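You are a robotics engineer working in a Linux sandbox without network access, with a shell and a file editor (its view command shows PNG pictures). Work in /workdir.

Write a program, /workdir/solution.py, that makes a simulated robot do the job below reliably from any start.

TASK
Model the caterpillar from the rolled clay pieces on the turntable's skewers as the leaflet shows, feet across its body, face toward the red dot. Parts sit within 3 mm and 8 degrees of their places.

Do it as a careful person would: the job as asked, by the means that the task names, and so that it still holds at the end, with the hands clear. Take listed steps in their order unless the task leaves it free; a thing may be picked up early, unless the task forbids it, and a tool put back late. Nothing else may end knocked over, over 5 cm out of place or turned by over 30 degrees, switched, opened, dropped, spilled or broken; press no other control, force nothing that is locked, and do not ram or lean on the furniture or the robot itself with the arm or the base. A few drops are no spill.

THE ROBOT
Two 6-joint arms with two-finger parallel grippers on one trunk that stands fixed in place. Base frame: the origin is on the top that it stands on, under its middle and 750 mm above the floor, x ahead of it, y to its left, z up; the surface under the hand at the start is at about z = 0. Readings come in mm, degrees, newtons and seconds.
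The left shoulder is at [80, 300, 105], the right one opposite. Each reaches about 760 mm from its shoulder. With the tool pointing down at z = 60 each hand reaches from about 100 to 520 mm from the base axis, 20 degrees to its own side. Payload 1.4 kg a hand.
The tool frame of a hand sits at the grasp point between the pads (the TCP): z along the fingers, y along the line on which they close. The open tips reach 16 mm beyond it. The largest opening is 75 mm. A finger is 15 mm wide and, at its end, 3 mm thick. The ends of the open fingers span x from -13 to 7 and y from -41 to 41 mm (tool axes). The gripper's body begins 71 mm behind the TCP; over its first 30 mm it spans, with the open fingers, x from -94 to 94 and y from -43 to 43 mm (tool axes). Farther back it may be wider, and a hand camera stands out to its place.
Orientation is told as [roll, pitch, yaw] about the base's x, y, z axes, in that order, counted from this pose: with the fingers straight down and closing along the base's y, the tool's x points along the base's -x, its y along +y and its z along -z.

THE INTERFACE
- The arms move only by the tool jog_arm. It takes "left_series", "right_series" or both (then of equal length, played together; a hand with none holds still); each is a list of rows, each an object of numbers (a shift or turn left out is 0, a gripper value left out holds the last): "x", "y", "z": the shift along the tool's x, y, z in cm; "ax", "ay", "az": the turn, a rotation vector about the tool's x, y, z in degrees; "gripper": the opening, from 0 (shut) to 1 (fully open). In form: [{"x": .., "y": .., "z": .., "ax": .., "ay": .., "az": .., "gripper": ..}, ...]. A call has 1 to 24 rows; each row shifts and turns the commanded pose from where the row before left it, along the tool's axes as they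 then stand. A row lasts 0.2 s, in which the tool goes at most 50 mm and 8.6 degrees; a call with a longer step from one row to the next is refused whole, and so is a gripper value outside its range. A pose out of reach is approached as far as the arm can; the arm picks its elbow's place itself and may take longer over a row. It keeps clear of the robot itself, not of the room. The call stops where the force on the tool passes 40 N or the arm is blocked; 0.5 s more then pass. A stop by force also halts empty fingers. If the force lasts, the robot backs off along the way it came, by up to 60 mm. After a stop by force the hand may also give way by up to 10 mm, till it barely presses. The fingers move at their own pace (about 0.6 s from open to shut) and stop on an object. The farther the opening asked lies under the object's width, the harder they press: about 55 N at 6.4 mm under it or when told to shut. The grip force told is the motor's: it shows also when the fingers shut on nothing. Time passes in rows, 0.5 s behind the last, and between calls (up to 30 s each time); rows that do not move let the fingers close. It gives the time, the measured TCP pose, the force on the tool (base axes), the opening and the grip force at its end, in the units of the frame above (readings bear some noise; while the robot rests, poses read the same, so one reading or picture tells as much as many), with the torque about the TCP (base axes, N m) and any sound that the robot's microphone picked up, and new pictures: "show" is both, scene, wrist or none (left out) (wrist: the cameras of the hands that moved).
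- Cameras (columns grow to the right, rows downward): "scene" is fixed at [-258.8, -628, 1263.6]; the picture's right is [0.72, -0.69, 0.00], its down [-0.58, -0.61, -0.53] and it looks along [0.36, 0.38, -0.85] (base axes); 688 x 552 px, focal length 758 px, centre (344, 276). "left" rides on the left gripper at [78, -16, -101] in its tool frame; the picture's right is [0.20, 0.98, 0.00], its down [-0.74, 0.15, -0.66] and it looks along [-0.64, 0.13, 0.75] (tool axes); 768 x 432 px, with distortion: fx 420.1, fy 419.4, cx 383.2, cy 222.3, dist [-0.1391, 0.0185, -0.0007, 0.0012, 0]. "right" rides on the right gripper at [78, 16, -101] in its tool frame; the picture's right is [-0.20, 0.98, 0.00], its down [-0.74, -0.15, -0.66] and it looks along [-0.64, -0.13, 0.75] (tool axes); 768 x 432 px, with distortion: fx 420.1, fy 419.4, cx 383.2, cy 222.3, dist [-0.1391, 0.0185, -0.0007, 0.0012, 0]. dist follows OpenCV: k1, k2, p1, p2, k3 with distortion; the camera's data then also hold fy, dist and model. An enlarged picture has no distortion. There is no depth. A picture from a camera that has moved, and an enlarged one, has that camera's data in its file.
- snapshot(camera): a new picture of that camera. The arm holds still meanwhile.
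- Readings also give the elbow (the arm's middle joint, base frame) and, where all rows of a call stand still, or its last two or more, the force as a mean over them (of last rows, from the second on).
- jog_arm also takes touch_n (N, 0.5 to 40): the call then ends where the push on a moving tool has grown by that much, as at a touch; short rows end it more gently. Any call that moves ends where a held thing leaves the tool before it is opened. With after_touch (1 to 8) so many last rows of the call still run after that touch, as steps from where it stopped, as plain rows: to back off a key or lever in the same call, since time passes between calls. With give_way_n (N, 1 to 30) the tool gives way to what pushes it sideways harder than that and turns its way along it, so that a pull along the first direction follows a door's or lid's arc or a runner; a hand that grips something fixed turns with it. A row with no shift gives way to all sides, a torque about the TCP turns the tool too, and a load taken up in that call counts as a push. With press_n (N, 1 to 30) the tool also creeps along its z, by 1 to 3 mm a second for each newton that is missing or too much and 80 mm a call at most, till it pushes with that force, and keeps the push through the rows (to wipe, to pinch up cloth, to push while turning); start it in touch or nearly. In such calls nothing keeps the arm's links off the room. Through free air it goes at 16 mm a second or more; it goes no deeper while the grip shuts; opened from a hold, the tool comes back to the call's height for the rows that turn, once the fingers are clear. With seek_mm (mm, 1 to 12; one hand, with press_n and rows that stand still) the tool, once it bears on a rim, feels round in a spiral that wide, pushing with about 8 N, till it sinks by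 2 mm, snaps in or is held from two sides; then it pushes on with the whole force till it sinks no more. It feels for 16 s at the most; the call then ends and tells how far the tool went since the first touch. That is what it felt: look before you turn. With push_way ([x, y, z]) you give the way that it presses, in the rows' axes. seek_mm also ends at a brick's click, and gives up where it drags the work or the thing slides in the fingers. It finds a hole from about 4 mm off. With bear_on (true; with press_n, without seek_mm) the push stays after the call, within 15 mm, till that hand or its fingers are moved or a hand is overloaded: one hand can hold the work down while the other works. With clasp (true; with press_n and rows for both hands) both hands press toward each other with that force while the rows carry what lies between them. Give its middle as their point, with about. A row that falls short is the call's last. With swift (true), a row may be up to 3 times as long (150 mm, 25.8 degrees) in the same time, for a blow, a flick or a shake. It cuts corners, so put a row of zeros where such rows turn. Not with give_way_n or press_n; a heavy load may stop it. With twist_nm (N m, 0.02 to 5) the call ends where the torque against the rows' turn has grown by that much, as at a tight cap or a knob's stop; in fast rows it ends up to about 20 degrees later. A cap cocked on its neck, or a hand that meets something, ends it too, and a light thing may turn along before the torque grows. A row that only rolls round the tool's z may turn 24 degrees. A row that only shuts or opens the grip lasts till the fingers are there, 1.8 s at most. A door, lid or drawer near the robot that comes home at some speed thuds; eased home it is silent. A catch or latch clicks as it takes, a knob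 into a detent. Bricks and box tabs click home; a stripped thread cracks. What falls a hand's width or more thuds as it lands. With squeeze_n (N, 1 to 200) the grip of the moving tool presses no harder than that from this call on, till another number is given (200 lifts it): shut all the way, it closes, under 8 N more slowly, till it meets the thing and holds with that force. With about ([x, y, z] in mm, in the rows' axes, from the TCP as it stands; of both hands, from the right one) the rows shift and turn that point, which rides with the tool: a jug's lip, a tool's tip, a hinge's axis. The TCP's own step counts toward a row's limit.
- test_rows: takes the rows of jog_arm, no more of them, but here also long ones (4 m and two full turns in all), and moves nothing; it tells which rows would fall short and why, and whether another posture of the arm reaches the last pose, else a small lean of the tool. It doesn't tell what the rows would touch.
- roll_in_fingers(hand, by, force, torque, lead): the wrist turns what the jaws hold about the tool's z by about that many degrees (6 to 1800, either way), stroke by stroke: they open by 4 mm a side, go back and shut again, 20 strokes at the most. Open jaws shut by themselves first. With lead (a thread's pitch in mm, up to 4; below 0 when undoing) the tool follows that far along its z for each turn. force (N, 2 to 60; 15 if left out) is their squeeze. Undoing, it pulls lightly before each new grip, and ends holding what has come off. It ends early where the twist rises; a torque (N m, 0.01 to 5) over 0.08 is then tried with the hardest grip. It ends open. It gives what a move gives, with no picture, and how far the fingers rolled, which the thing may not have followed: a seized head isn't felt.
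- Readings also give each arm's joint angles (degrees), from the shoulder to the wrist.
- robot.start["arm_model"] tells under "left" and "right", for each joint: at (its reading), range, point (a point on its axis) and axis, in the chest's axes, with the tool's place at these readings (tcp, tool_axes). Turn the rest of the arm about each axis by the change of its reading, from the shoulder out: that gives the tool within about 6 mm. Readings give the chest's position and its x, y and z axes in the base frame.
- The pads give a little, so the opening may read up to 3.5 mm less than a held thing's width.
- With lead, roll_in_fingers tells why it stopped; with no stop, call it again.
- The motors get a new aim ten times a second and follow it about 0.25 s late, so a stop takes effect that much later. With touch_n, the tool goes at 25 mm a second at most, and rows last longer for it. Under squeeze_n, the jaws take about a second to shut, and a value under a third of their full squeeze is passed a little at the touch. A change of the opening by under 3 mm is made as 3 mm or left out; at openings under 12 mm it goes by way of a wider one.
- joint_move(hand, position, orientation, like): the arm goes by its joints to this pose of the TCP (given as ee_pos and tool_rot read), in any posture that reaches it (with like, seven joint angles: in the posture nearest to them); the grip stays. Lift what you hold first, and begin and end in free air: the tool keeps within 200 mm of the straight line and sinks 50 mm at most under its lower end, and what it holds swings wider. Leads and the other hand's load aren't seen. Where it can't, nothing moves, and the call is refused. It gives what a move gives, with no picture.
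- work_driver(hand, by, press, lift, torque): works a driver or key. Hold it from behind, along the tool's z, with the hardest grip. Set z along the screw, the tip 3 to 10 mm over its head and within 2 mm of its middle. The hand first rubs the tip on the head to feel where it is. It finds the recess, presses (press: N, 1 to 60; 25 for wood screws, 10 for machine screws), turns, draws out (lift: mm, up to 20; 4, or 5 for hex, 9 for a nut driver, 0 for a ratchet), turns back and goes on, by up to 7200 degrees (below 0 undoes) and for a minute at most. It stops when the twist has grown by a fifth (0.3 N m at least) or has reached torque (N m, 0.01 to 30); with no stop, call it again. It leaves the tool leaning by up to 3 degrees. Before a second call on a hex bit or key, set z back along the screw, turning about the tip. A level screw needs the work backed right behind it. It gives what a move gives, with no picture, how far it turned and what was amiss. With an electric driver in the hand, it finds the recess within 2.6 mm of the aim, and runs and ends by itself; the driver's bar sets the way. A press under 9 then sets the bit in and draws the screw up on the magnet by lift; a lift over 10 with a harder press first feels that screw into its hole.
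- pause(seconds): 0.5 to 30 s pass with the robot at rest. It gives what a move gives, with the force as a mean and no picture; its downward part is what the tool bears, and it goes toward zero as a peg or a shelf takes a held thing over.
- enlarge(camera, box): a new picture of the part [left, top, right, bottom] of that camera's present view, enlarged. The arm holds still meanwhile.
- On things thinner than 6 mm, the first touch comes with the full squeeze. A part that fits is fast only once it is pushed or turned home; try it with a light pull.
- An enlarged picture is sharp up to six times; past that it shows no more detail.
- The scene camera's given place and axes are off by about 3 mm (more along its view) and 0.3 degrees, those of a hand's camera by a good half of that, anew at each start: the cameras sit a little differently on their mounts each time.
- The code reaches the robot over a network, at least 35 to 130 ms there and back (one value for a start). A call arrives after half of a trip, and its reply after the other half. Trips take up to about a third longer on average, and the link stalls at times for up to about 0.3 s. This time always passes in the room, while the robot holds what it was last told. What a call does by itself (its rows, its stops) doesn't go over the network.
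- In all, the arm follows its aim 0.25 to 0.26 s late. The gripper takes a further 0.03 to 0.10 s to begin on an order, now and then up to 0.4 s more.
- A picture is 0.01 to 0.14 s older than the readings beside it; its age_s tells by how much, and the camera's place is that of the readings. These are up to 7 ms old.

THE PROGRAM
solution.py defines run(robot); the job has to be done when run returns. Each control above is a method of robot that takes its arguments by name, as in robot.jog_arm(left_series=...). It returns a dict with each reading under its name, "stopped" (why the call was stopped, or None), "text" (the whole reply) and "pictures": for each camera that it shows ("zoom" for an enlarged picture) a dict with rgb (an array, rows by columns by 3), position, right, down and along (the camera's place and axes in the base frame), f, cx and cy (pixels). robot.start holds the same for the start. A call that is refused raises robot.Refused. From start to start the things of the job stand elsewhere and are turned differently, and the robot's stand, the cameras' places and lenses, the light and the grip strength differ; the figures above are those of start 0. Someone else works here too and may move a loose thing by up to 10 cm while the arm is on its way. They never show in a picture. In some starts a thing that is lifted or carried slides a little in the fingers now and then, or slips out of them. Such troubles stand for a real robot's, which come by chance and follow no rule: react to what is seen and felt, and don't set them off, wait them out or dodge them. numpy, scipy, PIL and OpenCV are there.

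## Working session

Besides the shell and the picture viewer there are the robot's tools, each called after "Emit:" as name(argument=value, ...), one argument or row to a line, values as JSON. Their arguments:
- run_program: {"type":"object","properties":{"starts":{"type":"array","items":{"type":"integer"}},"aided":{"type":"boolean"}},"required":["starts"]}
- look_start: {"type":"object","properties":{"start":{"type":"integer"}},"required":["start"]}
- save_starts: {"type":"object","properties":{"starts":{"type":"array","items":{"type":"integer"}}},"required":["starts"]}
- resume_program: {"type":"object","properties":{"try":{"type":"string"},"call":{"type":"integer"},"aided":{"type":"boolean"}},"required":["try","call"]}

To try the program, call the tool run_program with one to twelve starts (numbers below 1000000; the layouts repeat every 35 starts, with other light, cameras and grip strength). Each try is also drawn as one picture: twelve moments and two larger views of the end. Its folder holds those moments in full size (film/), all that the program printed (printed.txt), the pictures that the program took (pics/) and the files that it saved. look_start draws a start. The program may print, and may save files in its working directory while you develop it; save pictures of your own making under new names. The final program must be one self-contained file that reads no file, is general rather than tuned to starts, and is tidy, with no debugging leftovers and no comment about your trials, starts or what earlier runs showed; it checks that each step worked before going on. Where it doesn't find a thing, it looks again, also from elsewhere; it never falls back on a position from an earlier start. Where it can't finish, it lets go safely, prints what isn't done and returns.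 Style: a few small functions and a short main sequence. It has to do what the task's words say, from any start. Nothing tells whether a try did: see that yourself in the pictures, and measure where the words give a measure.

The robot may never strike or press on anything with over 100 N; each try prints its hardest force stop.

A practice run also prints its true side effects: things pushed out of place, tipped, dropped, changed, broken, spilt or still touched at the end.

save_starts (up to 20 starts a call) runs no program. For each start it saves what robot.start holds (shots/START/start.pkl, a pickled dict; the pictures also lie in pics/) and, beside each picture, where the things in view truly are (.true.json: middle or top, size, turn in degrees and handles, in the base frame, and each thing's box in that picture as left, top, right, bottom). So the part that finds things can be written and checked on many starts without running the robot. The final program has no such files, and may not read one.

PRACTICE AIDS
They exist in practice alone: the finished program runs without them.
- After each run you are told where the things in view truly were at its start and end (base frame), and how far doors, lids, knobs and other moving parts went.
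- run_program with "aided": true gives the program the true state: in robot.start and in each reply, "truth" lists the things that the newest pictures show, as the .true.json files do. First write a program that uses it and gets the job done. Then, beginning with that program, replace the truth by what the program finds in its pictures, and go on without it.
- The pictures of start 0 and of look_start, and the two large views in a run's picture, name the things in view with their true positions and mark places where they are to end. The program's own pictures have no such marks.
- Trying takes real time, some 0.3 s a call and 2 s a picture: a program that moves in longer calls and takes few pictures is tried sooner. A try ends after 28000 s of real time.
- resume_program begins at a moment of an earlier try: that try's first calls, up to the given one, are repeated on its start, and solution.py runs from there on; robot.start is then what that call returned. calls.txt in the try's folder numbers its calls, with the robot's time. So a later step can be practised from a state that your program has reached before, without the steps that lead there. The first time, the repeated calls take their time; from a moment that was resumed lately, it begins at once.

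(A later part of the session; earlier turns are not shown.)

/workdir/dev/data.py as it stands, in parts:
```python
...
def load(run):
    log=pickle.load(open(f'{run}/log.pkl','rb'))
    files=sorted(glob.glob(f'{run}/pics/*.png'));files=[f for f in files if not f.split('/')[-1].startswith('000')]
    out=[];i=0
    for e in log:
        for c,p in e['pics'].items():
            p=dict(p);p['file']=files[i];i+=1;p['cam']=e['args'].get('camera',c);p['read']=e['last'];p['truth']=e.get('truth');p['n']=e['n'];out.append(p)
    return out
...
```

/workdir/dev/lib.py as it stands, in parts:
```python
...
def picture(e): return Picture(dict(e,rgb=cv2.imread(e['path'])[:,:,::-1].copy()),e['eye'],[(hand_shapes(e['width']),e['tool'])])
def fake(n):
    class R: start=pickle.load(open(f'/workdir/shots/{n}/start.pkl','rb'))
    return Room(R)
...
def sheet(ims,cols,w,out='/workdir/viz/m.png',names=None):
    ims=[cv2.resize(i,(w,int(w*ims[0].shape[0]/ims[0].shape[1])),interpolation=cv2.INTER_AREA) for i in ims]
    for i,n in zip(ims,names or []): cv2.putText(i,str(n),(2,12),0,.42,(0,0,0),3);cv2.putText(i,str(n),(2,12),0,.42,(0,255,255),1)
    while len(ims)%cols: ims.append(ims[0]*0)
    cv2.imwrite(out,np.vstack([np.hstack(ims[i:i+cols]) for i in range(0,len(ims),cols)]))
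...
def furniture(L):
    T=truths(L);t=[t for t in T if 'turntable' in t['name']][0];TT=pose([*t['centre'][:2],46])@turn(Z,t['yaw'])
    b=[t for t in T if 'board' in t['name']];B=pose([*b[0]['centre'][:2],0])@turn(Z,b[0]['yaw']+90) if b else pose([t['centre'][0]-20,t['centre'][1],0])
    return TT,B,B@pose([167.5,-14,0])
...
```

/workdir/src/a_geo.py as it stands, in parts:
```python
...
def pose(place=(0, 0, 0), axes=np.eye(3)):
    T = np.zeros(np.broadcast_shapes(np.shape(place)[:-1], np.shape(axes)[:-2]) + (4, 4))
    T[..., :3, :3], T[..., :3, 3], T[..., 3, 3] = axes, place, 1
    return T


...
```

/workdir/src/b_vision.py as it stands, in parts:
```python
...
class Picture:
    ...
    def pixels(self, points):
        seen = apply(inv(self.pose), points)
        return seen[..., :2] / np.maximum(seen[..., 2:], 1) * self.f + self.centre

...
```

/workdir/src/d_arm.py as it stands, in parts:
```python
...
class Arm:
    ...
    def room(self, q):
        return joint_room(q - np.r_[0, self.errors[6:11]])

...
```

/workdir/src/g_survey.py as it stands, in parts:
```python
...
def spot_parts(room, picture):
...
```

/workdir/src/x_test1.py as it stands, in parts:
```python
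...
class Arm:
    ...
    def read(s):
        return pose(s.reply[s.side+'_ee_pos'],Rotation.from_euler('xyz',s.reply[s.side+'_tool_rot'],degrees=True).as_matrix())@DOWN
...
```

```bash
cd /workdir; cat src/e_room.py src/f_find.py src/g_survey.py
```

```text
# ---------------------------------------------------------------- what stands where, and moving among it

TURNS = np.arange(0, 360, 15)
SLANTS = np.arange(-45, 46, 15)
PITCHES = np.arange(-180, 180, 10)
ATTITUDES = turn(Z, TURNS)[:, None, None] @ turn(X, SLANTS)[:, None] @ turn(Y, PITCHES) @ DOWN


def arm_beads(links):
    return np.concatenate([carry(links[2], chain((40, 0, 50), (245, 0, 60), 42, 5)),
                           carry(links[3], chain((0, 0, -74), (85, 0, -74), 36, 3))], -2)


def shoulder_beads(links):
    return np.concatenate([carry(links[0], chain((0, 0, -80), (10, 0, 0), 56, 3)),
                           carry(links[1], chain((0, 0, 60), (0, 0, 240), 40, 5))], -2)


def bead_gaps(a, b):
    return (norm(a[..., :, None, :3] - b[..., None, :, :3]) - a[..., :, None, 3] - b[..., None, :, 3]).min((-1, -2))


def overlook(arm, yaw=70):
    """A high posture that looks down on the table; at this yaw it is out of the other arm's way."""
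    side = 1 if arm.side == 'left' else -1
    return np.array([yaw * side, 0, 65, 84, -30 * side, 110 * side], float)


class Room:
    def __init__(self, robot):
        self.arms = [Arm(robot, side) for side in BASES]
        self.turntable = self.board = self.leaflet = self.busy = None
        self.loose, self.built = [], []

    def solids(self):
        mast = pose(np.mean([arm.base()[:3, 3] for arm in self.arms], 0) - [60, 0, 105])
        standing = [(TURNTABLE_SOLID, self.turntable), (BOARD_SOLID, self.board), (LEAFLET_SOLID, self.leaflet),
                    (WALL_SOLID, self.leaflet), *[(solid, mast) for solid in MAST_SOLIDS]]
        return [(solid, T) for solid, T in standing if T is not None]

    def floor(self, points):
        on_board = (abs(apply(inv(self.board), points)[..., :2]) < [160, 400]).all(-1)
        return np.where(norm(points[..., :2] - self.turntable[:2, 3]) < 112, TURNTABLE_TOP, BOARD_TOP * on_board)

    def model(self):
        """The shapes of the turntable with what is built on it."""
        return TURNTABLE + [Shape(apply(part.pose, shape.points), 2.5) for part in self.built
                            for shape in part.kind.shapes if shape.facing is None]

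    def beads(self, arm, but):
        other = self.arms[arm is self.arms[0]]
        links = link_poses(other.base(), overlook(other))
        beads = [arm_beads(links), shoulder_beads(links), carry(links[-1] @ TOOL, HAND_BEADS)]
        beads += [part.beads() for part in self.loose if part is not but]
        if self.board is not None:
            beads.append(carry(self.board, HOLDER_BEADS))
        if self.turntable is not None:
            beads += [carry(self.turntable, b) for b in [SKEWER_BEADS] + [part.beads() for part in self.built]]
        return np.vstack(beads)

    def sees(self, picture, points):
        """Which points neither the furniture, the model nor the robot hides."""
        eye, shown = picture.pose[:3, 3], picture.shows(points)
        for solid, T in self.solids():
            shown &= ~solid.hides(apply(inv(T), eye), apply(inv(T), points), -1)
        beads = np.vstack([shoulder_beads(link_poses(arm.base(), arm.joints())) for arm in self.arms]
                          + [carry(self.turntable, part.beads()) for part in self.built])
        rays = unit(points - eye)[:, None]
        along = (rays * (beads[:, :3] - eye)).sum(-1).clip(0, norm(points - eye)[:, None])
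        return shown & (norm(eye + rays * along[..., None] - beads[:, :3]) > beads[:, 3]).all(1)

    def clearances(self, arm, q, width, but=None, load=None):
        """For each posture, the room left toward the large solids and toward the small things."""
        links = link_poses(arm.base(), q)
        tools, beads = links[-1] @ TOOL, self.beads(arm, but)
        hand = carry(tools, HAND_BEADS if load is None else np.vstack([HAND_BEADS, load.beads()]))
        limbs = np.concatenate([hand, arm_beads(links)], 1)
        points = np.concatenate([limbs, carry(tools, hand_corners(width))], 1)
        large = np.min([points[..., 2]] + [solid.distance(apply(inv(T), points[..., :3])) for solid, T in self.solids()], 0)
        large = np.minimum((large - points[..., 3]).min(1), bead_gaps(hand, shoulder_beads(links)) - 10)
        seen = apply(inv(tools), beads[:, :3])
        small = (np.min([shape.distance(seen) for shape in hand_shapes(width)], 0) - beads[:, 3]).min(1)
        return large, np.minimum(small, bead_gaps(limbs, beads))

    def costs(self, arm, tools, width, wanted, but=None, load=None):
        """How awkward the tool poses are: infinite out of reach or where anything is touched."""
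        q = backward(arm.base(), tools)
        room = arm.room(q)
        costs, fine = np.full(room.shape, np.inf), (room > 2) & (tools[..., 2, 2] < -0.2)
        if fine.any():
            left = np.array(self.clearances(arm, q[fine], width, but, load)) / np.reshape(wanted, (-1, 1))
            tight = np.where(left > 0.1, 10 * (1 - left.clip(max=1)) ** 2, np.inf).sum(0)
            costs[fine] = tight + (1 - room[fine].clip(max=12) / 12) ** 2 * 3 + (1 - q[fine, 2].clip(max=50) / 50) * 6
        return costs

    def travel(self, arm, goal):
        """Go to joint angles by a short way that keeps well clear."""
        if self.busy not in (arm, None):
            self.travel(self.busy, overlook(self.busy))
        self.busy, start, count = arm, arm.joints(), 120
        shares = DICE.uniform([0, 0.6], [0.4, 1], (count, 2))[..., None]
        lifts = DICE.uniform([-8, -45, -30, -15, 0, 0], [8, 0, 20, 15, 0, 0], (count, 2, 6))
        vias = start + (goal - start) * shares + lifts * np.linspace(0, 1.2, count)[:, None, None]
        vias = vias.clip(np.minimum(LOWEST + 6, np.minimum(start, goal)), np.maximum(HIGHEST - 6, np.maximum(start, goal)))
        paths = np.concatenate([np.linspace(start, vias[:, 0], 10, False), np.linspace(vias[:, 0], vias[:, 1], 24, False),
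                                np.linspace(vias[:, 1], goal, 10)]).swapaxes(0, 1)
        for paths in (paths[:1], paths):
            left = np.min(self.clearances(arm, paths.reshape(-1, 6), arm.width(), load=arm.load), 0).reshape(len(paths), -1)
            if left.min() > 45:
                break
        tools = forward(arm.base(), paths)
        lengths = np.add(*gap(tools[:, :-1], tools[:, 1:]))
        best = np.argmin((lengths * (1 + 60 * (1 - left[:, 1:].clip(max=45) / 45) ** 3)).sum(1) + 3000 * (left[:, 1:].min(1) < 3))
        if left[best].min() < min(0, left[best, 0] - 1):
            raise Trouble(f'no free way for the {arm.side} arm')
        arm.follow(paths[best])

    def viewpoints(self, arm, point, distance, direction=Z):
        """Joint angles that show a point from that far, with their costs; best seen from the direction."""
        tools = ATTITUDES[:, :, abs(PITCHES) <= 60].reshape(-1, 4, 4)
        eyes = tools @ arm.mount()
        rays = eyes[:, :3, :3] @ CLEAR_RAY
        tools = pose(point - distance * rays - eyes[:, :3, 3]) @ tools
        q = backward(arm.base(), tools)
        costs = self.costs(arm, tools, arm.width(), 45, load=arm.load)
        return q, costs + (angle(-rays, direction) / 13) ** 2 + abs(q - arm.joints()).max(1) / 60

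    def view(self, arm, point, distances, direction=Z):
        options = [self.viewpoints(arm, point, distance, direction) for distance in distances]
        q, costs = np.vstack([q for q, _ in options]), np.concatenate([c + i for i, (_, c) in enumerate(options)])
        if np.isinf(costs.min()):
            raise Trouble(f'no view of {point.round()} for the {arm.side} arm')
        self.travel(arm, q[costs.argmin()])


# ---------------------------------------------------------------- recognising parts

SPOKES = np.float32(lathe([(1, 0)], count=12)[:, :2])


def rims(picture, centres, facings):
    """The pixels of some circles' middles, and their twelve spokes in pixels per mm."""
    u, middles = unit(np.cross(facings, [1e-3, 2e-3, 1])), picture.pixels(centres)
    axes = np.stack([picture.pixels(centres + way) - middles for way in (u, np.cross(facings, u))], -2)
    return np.float32(middles[..., None, :]), SPOKES @ np.float32(axes)


def rim_contrast(colours, middles, spokes, radii, band):
    change = norm(sample(colours, middles + spokes * (radii - band)) - sample(colours, middles + spokes * (radii + band)))
    return change / (change + 8)


def circle_scores(picture, colours, kind, poses):
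    circles, count = kind.circles, len(kind.beads)
    centres, radii = apply(poses, circles[:, :3]), circles[:, 3]
    sights = unit(picture.pose[:3, 3] - centres)
    facings = np.concatenate([sights[:, :count], circles[count:, 4:] @ poses[:, :3, :3].swapaxes(1, 2)], 1)
    found = rim_contrast(colours, *rims(picture, centres, facings), np.float32(radii[:, None, None]), 1.2)
    found[:, count:] = np.minimum(found, np.roll(found, 6, -1))[:, count:]
    shown = (((facings * sights).sum(-1) - 0.25) * 3).clip(0, 1)
    shown[:, 1:count] = norm(np.cross(np.diff(centres[:, :count], axis=1), sights[:, 1:count])) / norm(np.diff(circles[:count, :3], axis=0))
    return (found.mean(-1) - 0.4 + 0.15 * shown) * shown @ np.sqrt(radii)


def mark_swaps(kind, count):
    """Random turns that bring one of the part's marks to the place of another, or spin it on the spot."""
    ways = unit(np.vstack([Z, kind.circles[len(kind.beads):, :3]]))
    frames = turn(Z, np.degrees(np.arctan2(ways[:, 1], ways[:, 0]))) @ turn(Y, angle(ways, Z))
    return DICE.choice(frames, count) @ turn(Z, DICE.uniform(0, 360, count)) @ inv(DICE.choice(frames, count))


def likely_poses(picture, kind, guess, spread):
    """A few distinct poses at which the part's circles meet edges, found by breeding random ones."""
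    colours = cv2.GaussianBlur(picture.lab, (0, 0), 0.4 * picture.scale(guess[:3, 3]))
    spread = np.r_[spread, spread[-1], spread[-1]]
    poses = guess @ twist(DICE.normal(0, spread, (2000, 6)))
    for generation in range(8):
        scores = circle_scores(picture, colours, kind, poses) - 0.02 * norm(untwist(inv(guess) @ poses) / spread) ** 2
        parents = []
        while len(parents) < 20 and len(poses):
            parents.append(poses[scores.argmax()])
            other = kind.difference(poses, parents[-1]) > 20
            poses, scores = poses[other], scores[other]
        sizes = np.exp(DICE.uniform(np.log([0.15, 1.5]), np.log([3, 25]), (len(parents), 60, 2)))
        steps = DICE.normal(0, np.repeat(sizes, 3, -1))
        steps[:, 0] = 0
        poses = (np.array(parents)[:, None] @ twist(steps)).reshape(-1, 4, 4)
        if generation == 1:
            fresh = guess @ twist(DICE.normal(0, spread, (int(40 * spread[3]), 6)))
            poses = np.vstack([poses, pose(parents[0][:3, 3], fresh[:, :3, :3])])
        if generation in (3, 4):
            poses = np.vstack([poses, parents[0] @ mark_swaps(kind, int(20 * spread[3]))])
    return parents


def recognise(picture, kind, guess, spread):
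    """The best fit of a part that lies within the spread (three shifts and an angle) of the guess."""
    reaches = np.rint(picture.scale(guess[:3, 3]) * np.array([2.5, 1.6, 1, 0.8, 0.8])).clip(min=4)
    known = spread[-1] < 40

    def refined(starts):
        return [Fit([picture], kind.shapes, guess if known else T, [*spread[:3], *[min(spread[-1], 25)] * 3], reaches, T)
                for T in starts]

    def merit(fit):
        return fit.score - 2 * (kind.difference(fit.pose, guess) / spread[-1]) ** 2

    best = max(refined(likely_poses(picture, kind, guess, spread)[:3 if known else 8]), key=merit)
    rivals = [pose(best.pose[:3, 3], guess[:3, :3]), slide(picture, kind.shapes, guess, 2 * reaches[0]), best.pose]
    if not known:
        rivals += [best.pose @ turn(Y, by) for by in (90, 180, 270)] + [best.pose @ turn(Z, 180)]
    return max([best] + refined(rivals), key=merit)


# ---------------------------------------------------------------- surveying the table

SWEEP = (70, 35, 0, -35, -70)
WOOD = np.array([0.24, 0.39])


def tints(picture):
    """Log red over green and log green over blue, which shade hardly changes."""
    return -np.diff(np.log(cv2.GaussianBlur(np.float32(picture.rgb), (0, 0), 1.5) + 3), axis=-1)


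def whiteness(picture):
    return cv2.GaussianBlur(np.float32(picture.rgb.min(-1)) / 255, (0, 0), 2)


def woodiness(picture):
    return np.float32(np.exp(-(norm(tints(picture) - WOOD) / 0.3) ** 2))


def locate(pictures, face, shade, lowest, highest):
    """The level pose, between two bounds of (x, y, z, yaw), at which a flat face most stands out by its shade."""
    corners = face.points[cv2.convexHull(np.float32(face.points[:, :2]), returnPoints=False)[:, 0]]
    rim = np.linspace(corners, np.roll(corners, 1, 0), 8, False).swapaxes(0, 1).reshape(-1, 3)
    rim, middle = rim[::len(rim) // 32], corners.mean(0)
    pairs = np.vstack([middle + (rim - middle) * (1 + side * band) for side in (-1, 1) for band in (0.03, 0.1, 0.25)])
    shades = []
    for picture in pictures:
        height, width = picture.rgb.shape[:2]
        rays = picture.rays(grid(np.arange(0, height, 4), np.arange(0, width, 4))[:, ::-1])
        shown = np.uint8(picture.shows(picture.pose[:3, 3] + 250 * rays)).reshape(-1, (width + 3) // 4)
        shades.append(np.where(cv2.resize(cv2.erode(shown, None), (width, height)), shade(picture), np.nan))
    tried = DICE.uniform(lowest, highest, (2500, 4))
    for step in (30, 15, 8, 4, 2, 0):
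        poses = pose(tried[:, :3]) @ turn(Z, tried[:, 3])
        seen = [sample(image, picture.pixels(apply(poses, pairs))) for picture, image in zip(pictures, shades)]
        order = np.argsort(-np.nansum(np.subtract(*np.split(np.array(seen), 2, -1)), (0, 2)))
        tried = DICE.normal(np.repeat(tried[order[:10]], 30, 0), step * np.array([1, 1, 0, 0.25]))
    return poses[order[0]]


def spot_turntable(room, picture):
    disc = locate([picture], TURNTABLE[0], whiteness, [150, -500, TURNTABLE_TOP, 0], [600, 400, TURNTABLE_TOP, 0])
    disc = Fit([picture], TURNTABLE[:1], disc, [20, 4], (20, 12, 8, 5)).pose
    turned = disc @ turn(Z, np.arange(0, 360, 3))
    redness = sample(picture.lab, picture.pixels(apply(turned, TURNTABLE[1].points[::8] * 0.3 - 64.3 * Y)))[..., 1]
    return Fit([picture], room.model(), turned[redness.mean(1).argmax()], [20, 6])


def find_turntable(room, arm):
    for yaw in (-35, -15, -55, 5, -75, 25):
        room.travel(arm, overlook(arm, yaw))
        fit = spot_turntable(room, arm.look())
        if fit.quality > 0.65 and fit.marks == 2 and fit.hits.sum() > 150:
            return fit
    raise Trouble(f'the {arm.side} camera finds no turntable')


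def level(T, height):
    return pose([T[0, 3], T[1, 3], height]) @ turn(Z, np.degrees(np.arctan2(T[1, 0], T[0, 0])))


def calibrate(room, arm):
    """Learn the arm's errors from views of the turntable in postures that differ widely."""
    fit = find_turntable(room, arm)
    if room.turntable is None:
        room.turntable = level(fit.pose, TURNTABLE_TOP)
        room.leaflet = pose(room.turntable[:3, 3] * [1, 1, 0] + 140 * X)  # to be kept clear of till it is found
    arm.learn(fit, room.turntable)
    options = [room.viewpoints(arm, apply(room.turntable, 20 * Z), distance) for distance in (270, 340, 410)]
    postures, costs = map(np.concatenate, zip(*options))
    postures, costs = postures[costs < costs.min() + 7], costs[costs < costs.min() + 7]
    chosen, used = [arm.joints()], 0
    while len(chosen) < 9:
        novelty = np.min([norm((postures - q) * [1, 1, 1, 1.5, 1.2, 0.6]) for q in chosen], 0)
        chosen.append(postures[np.argmax(novelty - 4 * costs)])
    chosen.pop(0)
    while chosen:
        room.travel(arm, chosen.pop(np.argmin([abs(q - arm.joints()).max() for q in chosen])))
        picture = arm.look()
        fit = max((Fit([picture], room.model(), slide(picture, TURNTABLE, room.turntable, reach), [20, 6])
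                   for reach in (15, 45)), key=lambda fit: fit.score)
        used += fit.quality > 0.65 and arm.learn(fit, room.turntable)
    if used < 5:
        raise Trouble(f'too few good views of the turntable for the {arm.side} arm')


def disc_scores(picture, tint, kind, centres):
    """How much a round thing of the kind's size and tint shows at each of the centres."""
    scores, radius = np.zeros(len(centres)), 19 if kind is COLLAR else kind.beads[0, 3]
    slack = 0.15 + norm(kind.tint) / 10
    likely = norm(sample(tint, picture.pixels(centres)) - kind.tint) < 2 * slack
    sights = unit(picture.pose[:3, 3] - centres[likely])
    middles, spokes = rims(picture, centres[likely], unit(sights + 5 * Z) if kind is COLLAR else sights)
    edge = np.sort(rim_contrast(picture.lab, middles, spokes, radius, 1.9), 1)[:, :8].mean(1)
    off_tint = np.sort(norm(sample(tint, middles + spokes * 0.65 * radius) - kind.tint), 1)[:, 9]
    scores[likely] = edge - 2 * (off_tint - slack).clip(min=0) - 0.2 * off_tint
    return scores


def spot_parts(room, picture):
    xs, ys = np.arange(0, 760, 2.0), np.arange(-800, 700, 2.0)
    floor = grid(xs, ys, [0.0])
    pixels = picture.pixels(floor)
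    in_view = (norm(floor - picture.pose[:3, 3]) < 700) & ((pixels > 0) & (pixels < picture.rgb.shape[1::-1])).all(1)
    floor[in_view, 2] = room.floor(floor[in_view])
    tint, parts = tints(picture), []
    for kind in KINDS:
        centres, scores = floor + min(kind.foot, kind.beads[0, 3]) * Z, np.zeros(len(floor), np.float32)
        scores[in_view] = disc_scores(picture, tint, kind, centres[in_view]).clip(min=0)
        scores = scores.reshape(len(xs), -1)
        if kind is FEET:
            discs, toes = cv2.dilate(scores, None), np.rint(lathe([(8.75, 0)], count=36)[:18, :2]).astype(int)
            pairs = np.max([np.minimum(np.roll(discs, toe, (0, 1)), np.roll(discs, -toe, (0, 1))) for toe in toes], 0)
            scores = 0.7 * pairs + 0.5 * np.minimum(scores, 2 * pairs)
        peaks = np.flatnonzero((scores > 0.25) & (scores == cv2.dilate(scores, np.ones((9, 9)))))
        peaks = peaks[room.sees(picture, centres[peaks] + 3 * Z)]
        parts += [Part(kind, pose(centres[i]), scores.flat[i] - norm(centres[i] - picture.pose[:3, 3]) / 5000) for i in peaks]
    dot = apply(room.turntable, TURNTABLE[1].points.mean(0))
    return [part for part in parts if norm(part.pose[:3, 3] - dot) > 15]


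def best_parts(room, parts):
    """The likeliest of some sightings: no two on one spot, and no more of a kind than are yet to be used."""
    held = [arm.load for arm in room.arms if arm.load]
    kept = []
    for part in sorted(parts, key=lambda part: -part.score):
        taken = sum(other.kind is part.kind for other in kept + held + room.built)
        if taken < sum(seat.kind is part.kind for seat in SEATS) and all(
                norm(part.pose[:2, 3] - other.pose[:2, 3]) > 0.6 * (part.kind.girth + other.kind.girth) for other in kept):
            kept.append(part)
    return kept


def find_furniture(room, pictures):
    board = locate(pictures, BOARD[0], woodiness, [150, -500, 0, -45], [550, 400, 0, 45])
    board = max((Fit(pictures, BOARD, board @ turn(Z, by), [9, 9, 0.01, 0.01, 0.01, 2], (12, 8, 6, 4)) for by in (0, 180)),
                key=lambda fit: fit.score)
    for picture in pictures:
        picture.blockers.append(([TURNTABLE_SOLID], room.turntable))
    leaflet = locate(pictures, LEAFLET[0], whiteness, [380, -500, 0, -30], [700, 400, 0, 30])
    leaflet = Fit(pictures, LEAFLET, leaflet, [9, 9, 0.01, 0.01, 0.01, 2], (16, 12, 8, 6))
    for picture in pictures:
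        picture.blockers.pop()
    return board, leaflet
```

```bash
cd /workdir; cat dev/lib.py src/y_dev.py src/x_collect.py; cat /tmp/g1.py; cat /tmp/d.py; ls /tmp/L_* runs
```

```text
import pickle,time,glob,json,os,sys
for _f in sorted(glob.glob('/workdir/src/[a-w]_*.py')): exec(compile(open(_f).read(),_f,'exec'))
np.set_printoptions(precision=2,suppress=True,linewidth=200)
def log(run):
    run=sorted(glob.glob(f'/workdir/runs/{run}*'))[0];L=pickle.load(open(run+'/log.pkl','rb'))
    for e in L: e['path']=run+'/'+e['file']
    return L
def picture(e): return Picture(dict(e,rgb=cv2.imread(e['path'])[:,:,::-1].copy()),e['eye'],[(hand_shapes(e['width']),e['tool'])])
def fake(n):
    class R: start=pickle.load(open(f'/workdir/shots/{n}/start.pkl','rb'))
    return Room(R)
def draw(pic,shapes,T,im=None,col=(0,255,0),k=1):
    im=cv2.resize(pic.rgb[:,:,::-1],None,fx=k,fy=k,interpolation=cv2.INTER_CUBIC) if im is None else im
    P=outline(pic,shapes,T)[0]
    for u in pic.pixels(apply(T,P)): cv2.circle(im,tuple(map(int,((u+.5)*k-.5)*16)),18,col,-1,cv2.LINE_AA,4)
    return im
def sheet(ims,cols,w,out='/workdir/viz/m.png',names=None):
    ims=[cv2.resize(i,(w,int(w*ims[0].shape[0]/ims[0].shape[1])),interpolation=cv2.INTER_AREA) for i in ims]
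    for i,n in zip(ims,names or []): cv2.putText(i,str(n),(2,12),0,.42,(0,0,0),3);cv2.putText(i,str(n),(2,12),0,.42,(0,255,255),1)
    while len(ims)%cols: ims.append(ims[0]*0)
    cv2.imwrite(out,np.vstack([np.hstack(ims[i:i+cols]) for i in range(0,len(ims),cols)]))
def crop(pic,im,c,r):
    u=pic.pixels(np.array(c,float));s=r*pic.f/apply(inv(pic.pose),np.array(c,float))[2]/200
    return cv2.warpAffine(im,np.array([[s,0,u[0]-200*s],[0,s,u[1]-200*s]]),(400,400),flags=cv2.INTER_CUBIC|cv2.WARP_INVERSE_MAP)
RUNS=('012','013_start3','013_start9','013_start14','013_start39')
def truths(L): return pickle.load(open(os.path.dirname(L[0]['path'])+'/truth.pkl','rb'))
def furniture(L):
    T=truths(L);t=[t for t in T if 'turntable' in t['name']][0];TT=pose([*t['centre'][:2],46])@turn(Z,t['yaw'])
    b=[t for t in T if 'board' in t['name']];B=pose([*b[0]['centre'][:2],0])@turn(Z,b[0]['yaw']+90) if b else pose([t['centre'][0]-20,t['centre'][1],0])
    return TT,B,B@pose([167.5,-14,0])
def replay(L,TT,shapes,verbose=False):
    """redo the calibration from the 'cal' pictures and set every entry's eye and tool"""
    room=fake(0);sig=[]
    for arm in room.arms:
        mine=[e for e in L if e['side']==arm.side];arm.given_mount=mine[0]['given_mount']
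        for e in mine:
            if e['tag']!='cal': continue
            arm.reading=lambda:e['reading'];pic=picture(e);seen=inv(pic.pose)@TT;pic.pose=arm.eye();pic.blockers=[(hand_shapes(75),arm.tool())]
            fit=max((Fit([pic],shapes,g,[20,6]) for g in (slide(pic,shapes,pic.pose@seen,45),pic.pose@seen)),key=lambda f:f.quality)
            if fit.quality>.65: sig.append(arm.learn(fit,TT))
        for e in mine: arm.reading=lambda:e['reading'];e['eye'],e['tool']=arm.eye(),arm.tool()
        if verbose: print(arm.errors)
    return sig

import pickle,time
np.set_printoptions(precision=2,suppress=True,linewidth=200)
LOG=[];TRUTH={};TAG=['']
class Spy:
    def __init__(s,robot): s.robot=robot;s.start=robot.start;s.calls=0;s.note(robot.start)
    def note(s,r):
        s.truth=r.get('truth')
        for t in s.truth or []:
            k=min((k for k in TRUTH if k[0]==t['name']),key=lambda k:norm(np.subtract(TRUTH[k]['centre'],t['centre'])),default=None)
            if k is None or (norm(np.subtract(TRUTH[k]['centre'],t['centre']))>12 and any(w in t['name'] for w in ('feet','bobble','feeler'))): k=(t['name'],len(TRUTH))
            TRUTH[k]=t
    def __getattr__(s,name):
        def call(**k):
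            r=getattr(s.robot,name)(**k);s.note(r);s.calls+=1;s.t=r.get('t',getattr(s,'t',0));return r
        return call
_look=Arm.look
def look(arm,point=None,radius=40):
    pic=_look(arm,point,radius);n=len(LOG);f=f'v{n:03d}_{TAG[0]}.png'
    LOG.append(dict(file=f,tag=TAG[0],f=pic.f,cx=pic.centre[0],cy=pic.centre[1],eye=pic.pose,tool=arm.tool(),width=arm.width(),side=arm.side,truth=arm.robot.truth,reading=arm.reading(),point=point,errors=arm.errors,given_mount=arm.given_mount,call=arm.robot.calls))
    cv2.imwrite(f,pic.rgb[:,:,::-1]);pickle.dump(LOG,open('log.pkl','wb'))
    return pic
Arm.look=look
NAMES={'pair of clay feet':FEET,'grey clay ball':GREY,'red clay ball':RED,'cream clay ball':CREAM,'brown clay ball':BROWN,'yellow clay bobble':BOBBLE,'blue clay collar':COLLAR,'green clay head':HEAD,'red clay feeler':FEELER}
def true(name): return [t for t in TRUTH.values() if name in t['name']]
def true_furniture(room):
    t=true('turntable')[0];room.turntable=pose([*t['centre'][:2],46])@turn(Z,t['yaw'])
    b=true('board');room.board=pose([*b[0]['centre'][:2],0])@turn(Z,b[0]['yaw']+90) if b else pose([t['centre'][0]-20,t['centre'][1],0])
    if room.leaflet is None: room.leaflet=room.board@pose([168,-20,0])
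def overlook(arm,yaw):
    s=1 if arm.side=='left' else -1
    return np.array([yaw*s,0,65,84,-30*s,110*s],float)
def calibrate(room,arm):
    options=[room.viewpoints(arm,room.turntable[:3,3]+[0,0,20],d) for d in (270,340,410)]
    q=np.vstack([q for q,c in options]);c=np.concatenate([c+i*.7 for i,(q,c) in enumerate(options)])
    q,c=q[c<c.min()+7],c[c<c.min()+7]
    chosen=[q[c.argmin()]]
    for i in range(7):
        d=np.min([norm((q-k)*[1,1,1,1.5,1.2,.6]) for k in chosen],0)
        chosen.append(q[np.argmax(d-4*c)])
    while chosen:
        k=chosen.pop(np.argmin([abs(k-arm.joints()).max() for k in chosen]));room.travel(arm,k)
        TAG[0]='cal';pic=arm.look()
        fit=Fit([pic],TURNTABLE,slide(pic,TURNTABLE,room.turntable,45),[20,6])
        print('cal',round(fit.quality,2),untwist(inv(room.turntable)@fit.pose),arm.learn(fit,room.turntable).round(1) if fit.quality>.65 else None)
    print(arm.errors,np.sqrt(np.diag(arm.doubt)))
def run(robot):
    robot=Spy(robot);room=Room(robot);true_furniture(room)
    room.dice=np.random.default_rng(int(abs(room.arms[0].reading()[0,3])*100))
    for arm in room.arms:
        room.travel(arm,overlook(arm,70))
    shot=robot.snapshot(camera='scene')['pictures']['scene'];pickle.dump(shot,open('scene.pkl','wb'))
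    for arm in room.arms:
        room.travel(arm,overlook(arm,-20));TAG[0]='raw';arm.look();true_furniture(room)
        calibrate(room,arm)
        for yaw in (-70,-35,0,35,70):
            room.travel(arm,overlook(arm,yaw));TAG[0]='survey';arm.look()
    true_furniture(room);print(time.process_time(),robot.t)
    room.loose=[Part(NAMES[t['name']],pose(t['centre'])) for t in TRUTH.values() if t['name'] in NAMES]
    for arm in room.arms:
        s=1 if arm.side=='left' else -1
        for part in sorted([p for p in room.loose if (p.pose[1,3]-room.turntable[1,3]/2)*s>0],key=lambda p:p.pose[1,3]*s):
            c=part.pose[:3,3];name=part.kind.name.split()[0]
            try:
                room.view(arm,c,(200,250,320));TAG[0]='wide_'+name;arm.look();TAG[0]='top_'+name;arm.look(c,part.kind.radius+8)
                if (room.dice.random()<.6 or name in('head','collar')):
                    room.view(arm,c,(170,220),apply(turn(Z,room.dice.uniform(0,360)),[1,0,.35]));TAG[0]='side_'+name;arm.look(c,part.kind.radius+8)
            except Trouble as e: print(name,e)
        room.travel(arm,overlook(arm,70))
    pickle.dump(list(TRUTH.values()),open('truth.pkl','wb'))
    print(time.process_time(),robot.t)
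exec(open('/workdir/dev/lib.py').read())
for r in RUNS:
    L=pickle.load(open(f'/tmp/L_{r}.pkl','rb'));TT,B,LF=furniture(L);room=fake(0);t0=time.time()
    out=[]
    for e in log(r):
        if e['tag']=='raw' or e['tag']=='survey':
            f=spot_turntable(room,picture(e));d,a=gap(f.pose,TT);out.append(f"{'*' if f.quality>.65 and f.marks==2 and f.hits.sum()>150 else ''}{f.quality:.2f},{f.marks},{f.hits.sum()},{d:.0f}")
    print(r,*out,round(time.time()-t0,1));t0=time.time()
    room.turntable=TT;pics=[picture(e) for e in L if e['tag']=='survey']
    b,l=find_furniture(room,pics);room.board,room.leaflet=b.pose,l.pose
    print(' board',untwist(inv(B)@b.pose),b.quality.round(2),b.marks,'leaflet',untwist(inv(LF)@l.pose),l.quality.round(2),round(time.time()-t0,1));t0=time.time()
    P=sum((spot_parts(room,p) for p in pics),[]);K=best_parts(room,P);T=[t for t in L[27]['truth'] if 0]+truths(L)
    print(' ',round(time.time()-t0,1),len(K),*[f"{p.kind.name[:4]} {p.score:.2f} {min(norm(np.array(t['centre'][:2])-p.pose[:2,3]) for t in T if all(w in t['name'] for w in p.kind.name.split())):.0f}|" for p in K])
    F=[p for p in P if all(norm(p.pose[:2,3]-k.pose[:2,3])>25 for k in K)];print('   FP',*[f"{p.kind.name[:4]} {p.score:.2f} {p.pose[:2,3].astype(int)}" for p in sorted(F,key=lambda p:-p.score)[:5]])
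exec(open('/workdir/dev/lib.py').read())
K={'feet':(8.8,7,(0,-.04)),'grey':(24.7,24,(.07,.13)),'red clay ball':(22.7,22,(.56,.29)),'cream':(19.6,18.5,(.03,.13)),'brown':(16.6,15.5,(.34,.23)),'bobble':(10.2,9,(.22,.92)),'collar':(19,6,(-.53,-.18)),'head':(24.7,25,(-.12,.52)),'feeler':(8,8,(.85,.1))}
def sample(img,px):
    flat=np.float32(px).reshape(-1,2);n=len(flat);flat=np.resize(flat,(n//4096+1,4096,2))
    return cv2.remap(img,flat,None,cv2.INTER_LINEAR,borderMode=cv2.BORDER_REPLICATE).reshape(-1,img.shape[2])[:n].reshape(*px.shape[:-1],img.shape[2])
def detect(pic,k,floor):
    r,h,tint=K[k]
    C=floor+[0,0,h]
    tints=-np.diff(np.log(cv2.GaussianBlur(np.float32(pic.rgb),(0,0),1.5)+3),axis=-1)
    C=C[norm(sample(tints,pic.pixels(C))-tint)<.33]
    ray=unit(C-pic.pose[:3,3]);u=unit(np.cross(ray,[1e-3,0,1]));v=np.cross(ray,u)
    if k=='collar': v=v*np.hypot(ray[:,2],.4*norm(ray[:,:2]))[:,None]
    a=np.arange(20)*np.pi/10;p=pic.pixels(C)
    du,dv=pic.pixels(C+u)-p,pic.pixels(C+v)-p
    d=du[:,None]*np.cos(a)[:,None]+dv[:,None]*np.sin(a)[:,None]
    core,inner,outer=[sample(pic.lab,p[:,None]+d*x) for x in (r*.55,r-1.8,r+2)]
    c=norm(inner-outer);spread=norm(inner-np.median(core,1)[:,None]+0)
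    s=np.sort(c/(c+6),1)[:,:12].mean(1)
    t=np.sort(norm(sample(tints,p[:,None]+d*(r*.65))-tint),1)[:,16]
    s=s-np.maximum(t-.17,0)*2
    out=[]
    while len(s) and s.max()>.25 and len(out)<12:
        i=s.argmax();out.append((s[i],C[i],t[i],np.median(sample(tints,p[i]+d[i]*r*.65),0),np.median(core[i,:,0])));s[norm(C-C[i])<r*1.3]=0
    return out
def furniture(run,L):
    T=pickle.load(open(os.path.dirname(L[0]['path'])+'/truth.pkl','rb'))
    t=[t for t in T if 'turntable' in t['name']][0];TT=pose([*t['centre'][:2],46])@turn(Z,t['yaw'])
    b=[t for t in T if 'board' in t['name']];B=pose([*b[0]['centre'][:2],0])@turn(Z,b[0]['yaw']+90) if b else pose([t['centre'][0]-20,t['centre'][1],0])
    return TT,B,B@pose([168,-20,0])
if __name__=='__main__':
  res={k:([],[]) for k in K};bad=[];names=[]
  for run in ('012','013_start3','013_start9','013_start14','013_start39'):
    L=log(run);TT,B,LF=furniture(run,L)
    for e in L:
        if e['tag']!='survey' and not('wide' in e['tag'] and L.index(e)%3==0): continue
        pic=picture(e);pic.blockers+=[([TURNTABLE_SOLID],TT),([LEAFLET_SOLID],LF),(MAST_SOLIDS,pose())]
        t0=time.time()
        F=grid(np.arange(30,720,2.),np.arange(-740,700,2.),[5.]);F=F[norm(F-pic.pose[:3,3])<750]
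        px=pic.pixels(F);F=F[((px>5)&(px<[763,430])).all(1)];F=F[pic.shows(F+[0,0,8])]
        for k in K:
            T=[np.array(t['centre'],float) for t in e['truth'] if k in t['name']];found=detect(pic,k,F);lim=30 if k in('feet','feeler') else 14
            for c in T:
                if norm(c-pic.pose[:3,3])<700 and pic.shows(c+lathe([(max(K[k][0],lim),0)],count=8)).all():
                    f=max([f for f in found if norm(f[1]-c)<lim],key=lambda f:f[0],default=(0,c,0,[0,0],0));res[k][0].append(f)
                    if f[0]<.5: bad.append(crop(pic,pic.rgb[:,:,::-1].copy(),c,50));names.append(f'MISS {k} {f[0]:.2f}')
            for f in found:
                if all(norm(f[1]-c)>max(lim,K[k][0]*1.6) for c in T):
                    res[k][1].append(f)
                    if f[0]>.5: bad.append(crop(pic,pic.rgb[:,:,::-1].copy(),f[1],50));names.append(f'FP {k} {f[0]:.2f}')
    print(time.time()-t0)
  for k,(a,b) in res.items(): print(k,len(a),np.sort([f[0] for f in a])[:6],np.median([f[0] for f in a]).round(2),'FP',len(b),np.sort([f[0] for f in b])[::-1][:6],np.median([f[3] for f in a],0))
  print(len(bad));idx=np.argsort(names);idx=idx[::max(1,len(idx)//84+1)];sheet([bad[i] for i in idx],12,140,names=[names[i] for i in idx])
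/tmp/L_012.pkl
/tmp/L_013_start14.pkl
/tmp/L_013_start3.pkl
/tmp/L_013_start39.pkl
/tmp/L_013_start9.pkl

runs:
002_start1
004_start0
005_start0
006_start18
006_start19
006_start3
007_start24
008_start19
008_start22
008_start25
009_start12
010_start12
011_start17
012_start1
013_start14
013_start3
013_start39
013_start9
```

View /workdir/start0/pics/000_scene.png

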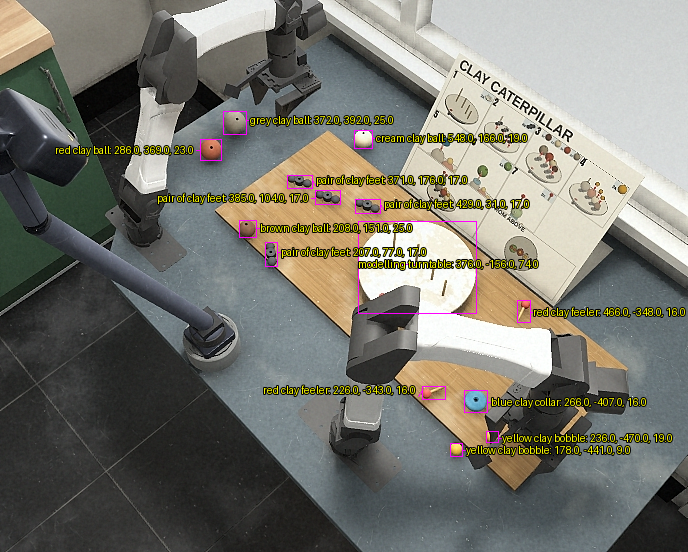

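```bash
cd /workdir; cat > /tmp/g2.py <<'E'
exec(open('/workdir/dev/lib.py').read())
r=sys.argv[1]
L=pickle.load(open(f'/tmp/L_{r}.pkl','rb'));TT,B,LF=furniture(L);room=fake(0)
room.turntable,room.board,room.leaflet=TT,B,LF
ims=[]
for e in L:
    if e['tag']!='survey': continue
    pic=picture(e);im=pic.rgb[:,:,::-1].copy()
    for p in spot_parts(room,pic):
        u=pic.pixels(p.pose[:3,3]).astype(int);cv2.putText(im,f'{p.kind.name[:4]}{p.score:.2f}',tuple(map(int,u)),0,.45,(255,0,255),1)
    ims.append(im)
sheet(ims,3,660)
E
python3 /tmp/g2.py 012
```

```text
(no output)
```

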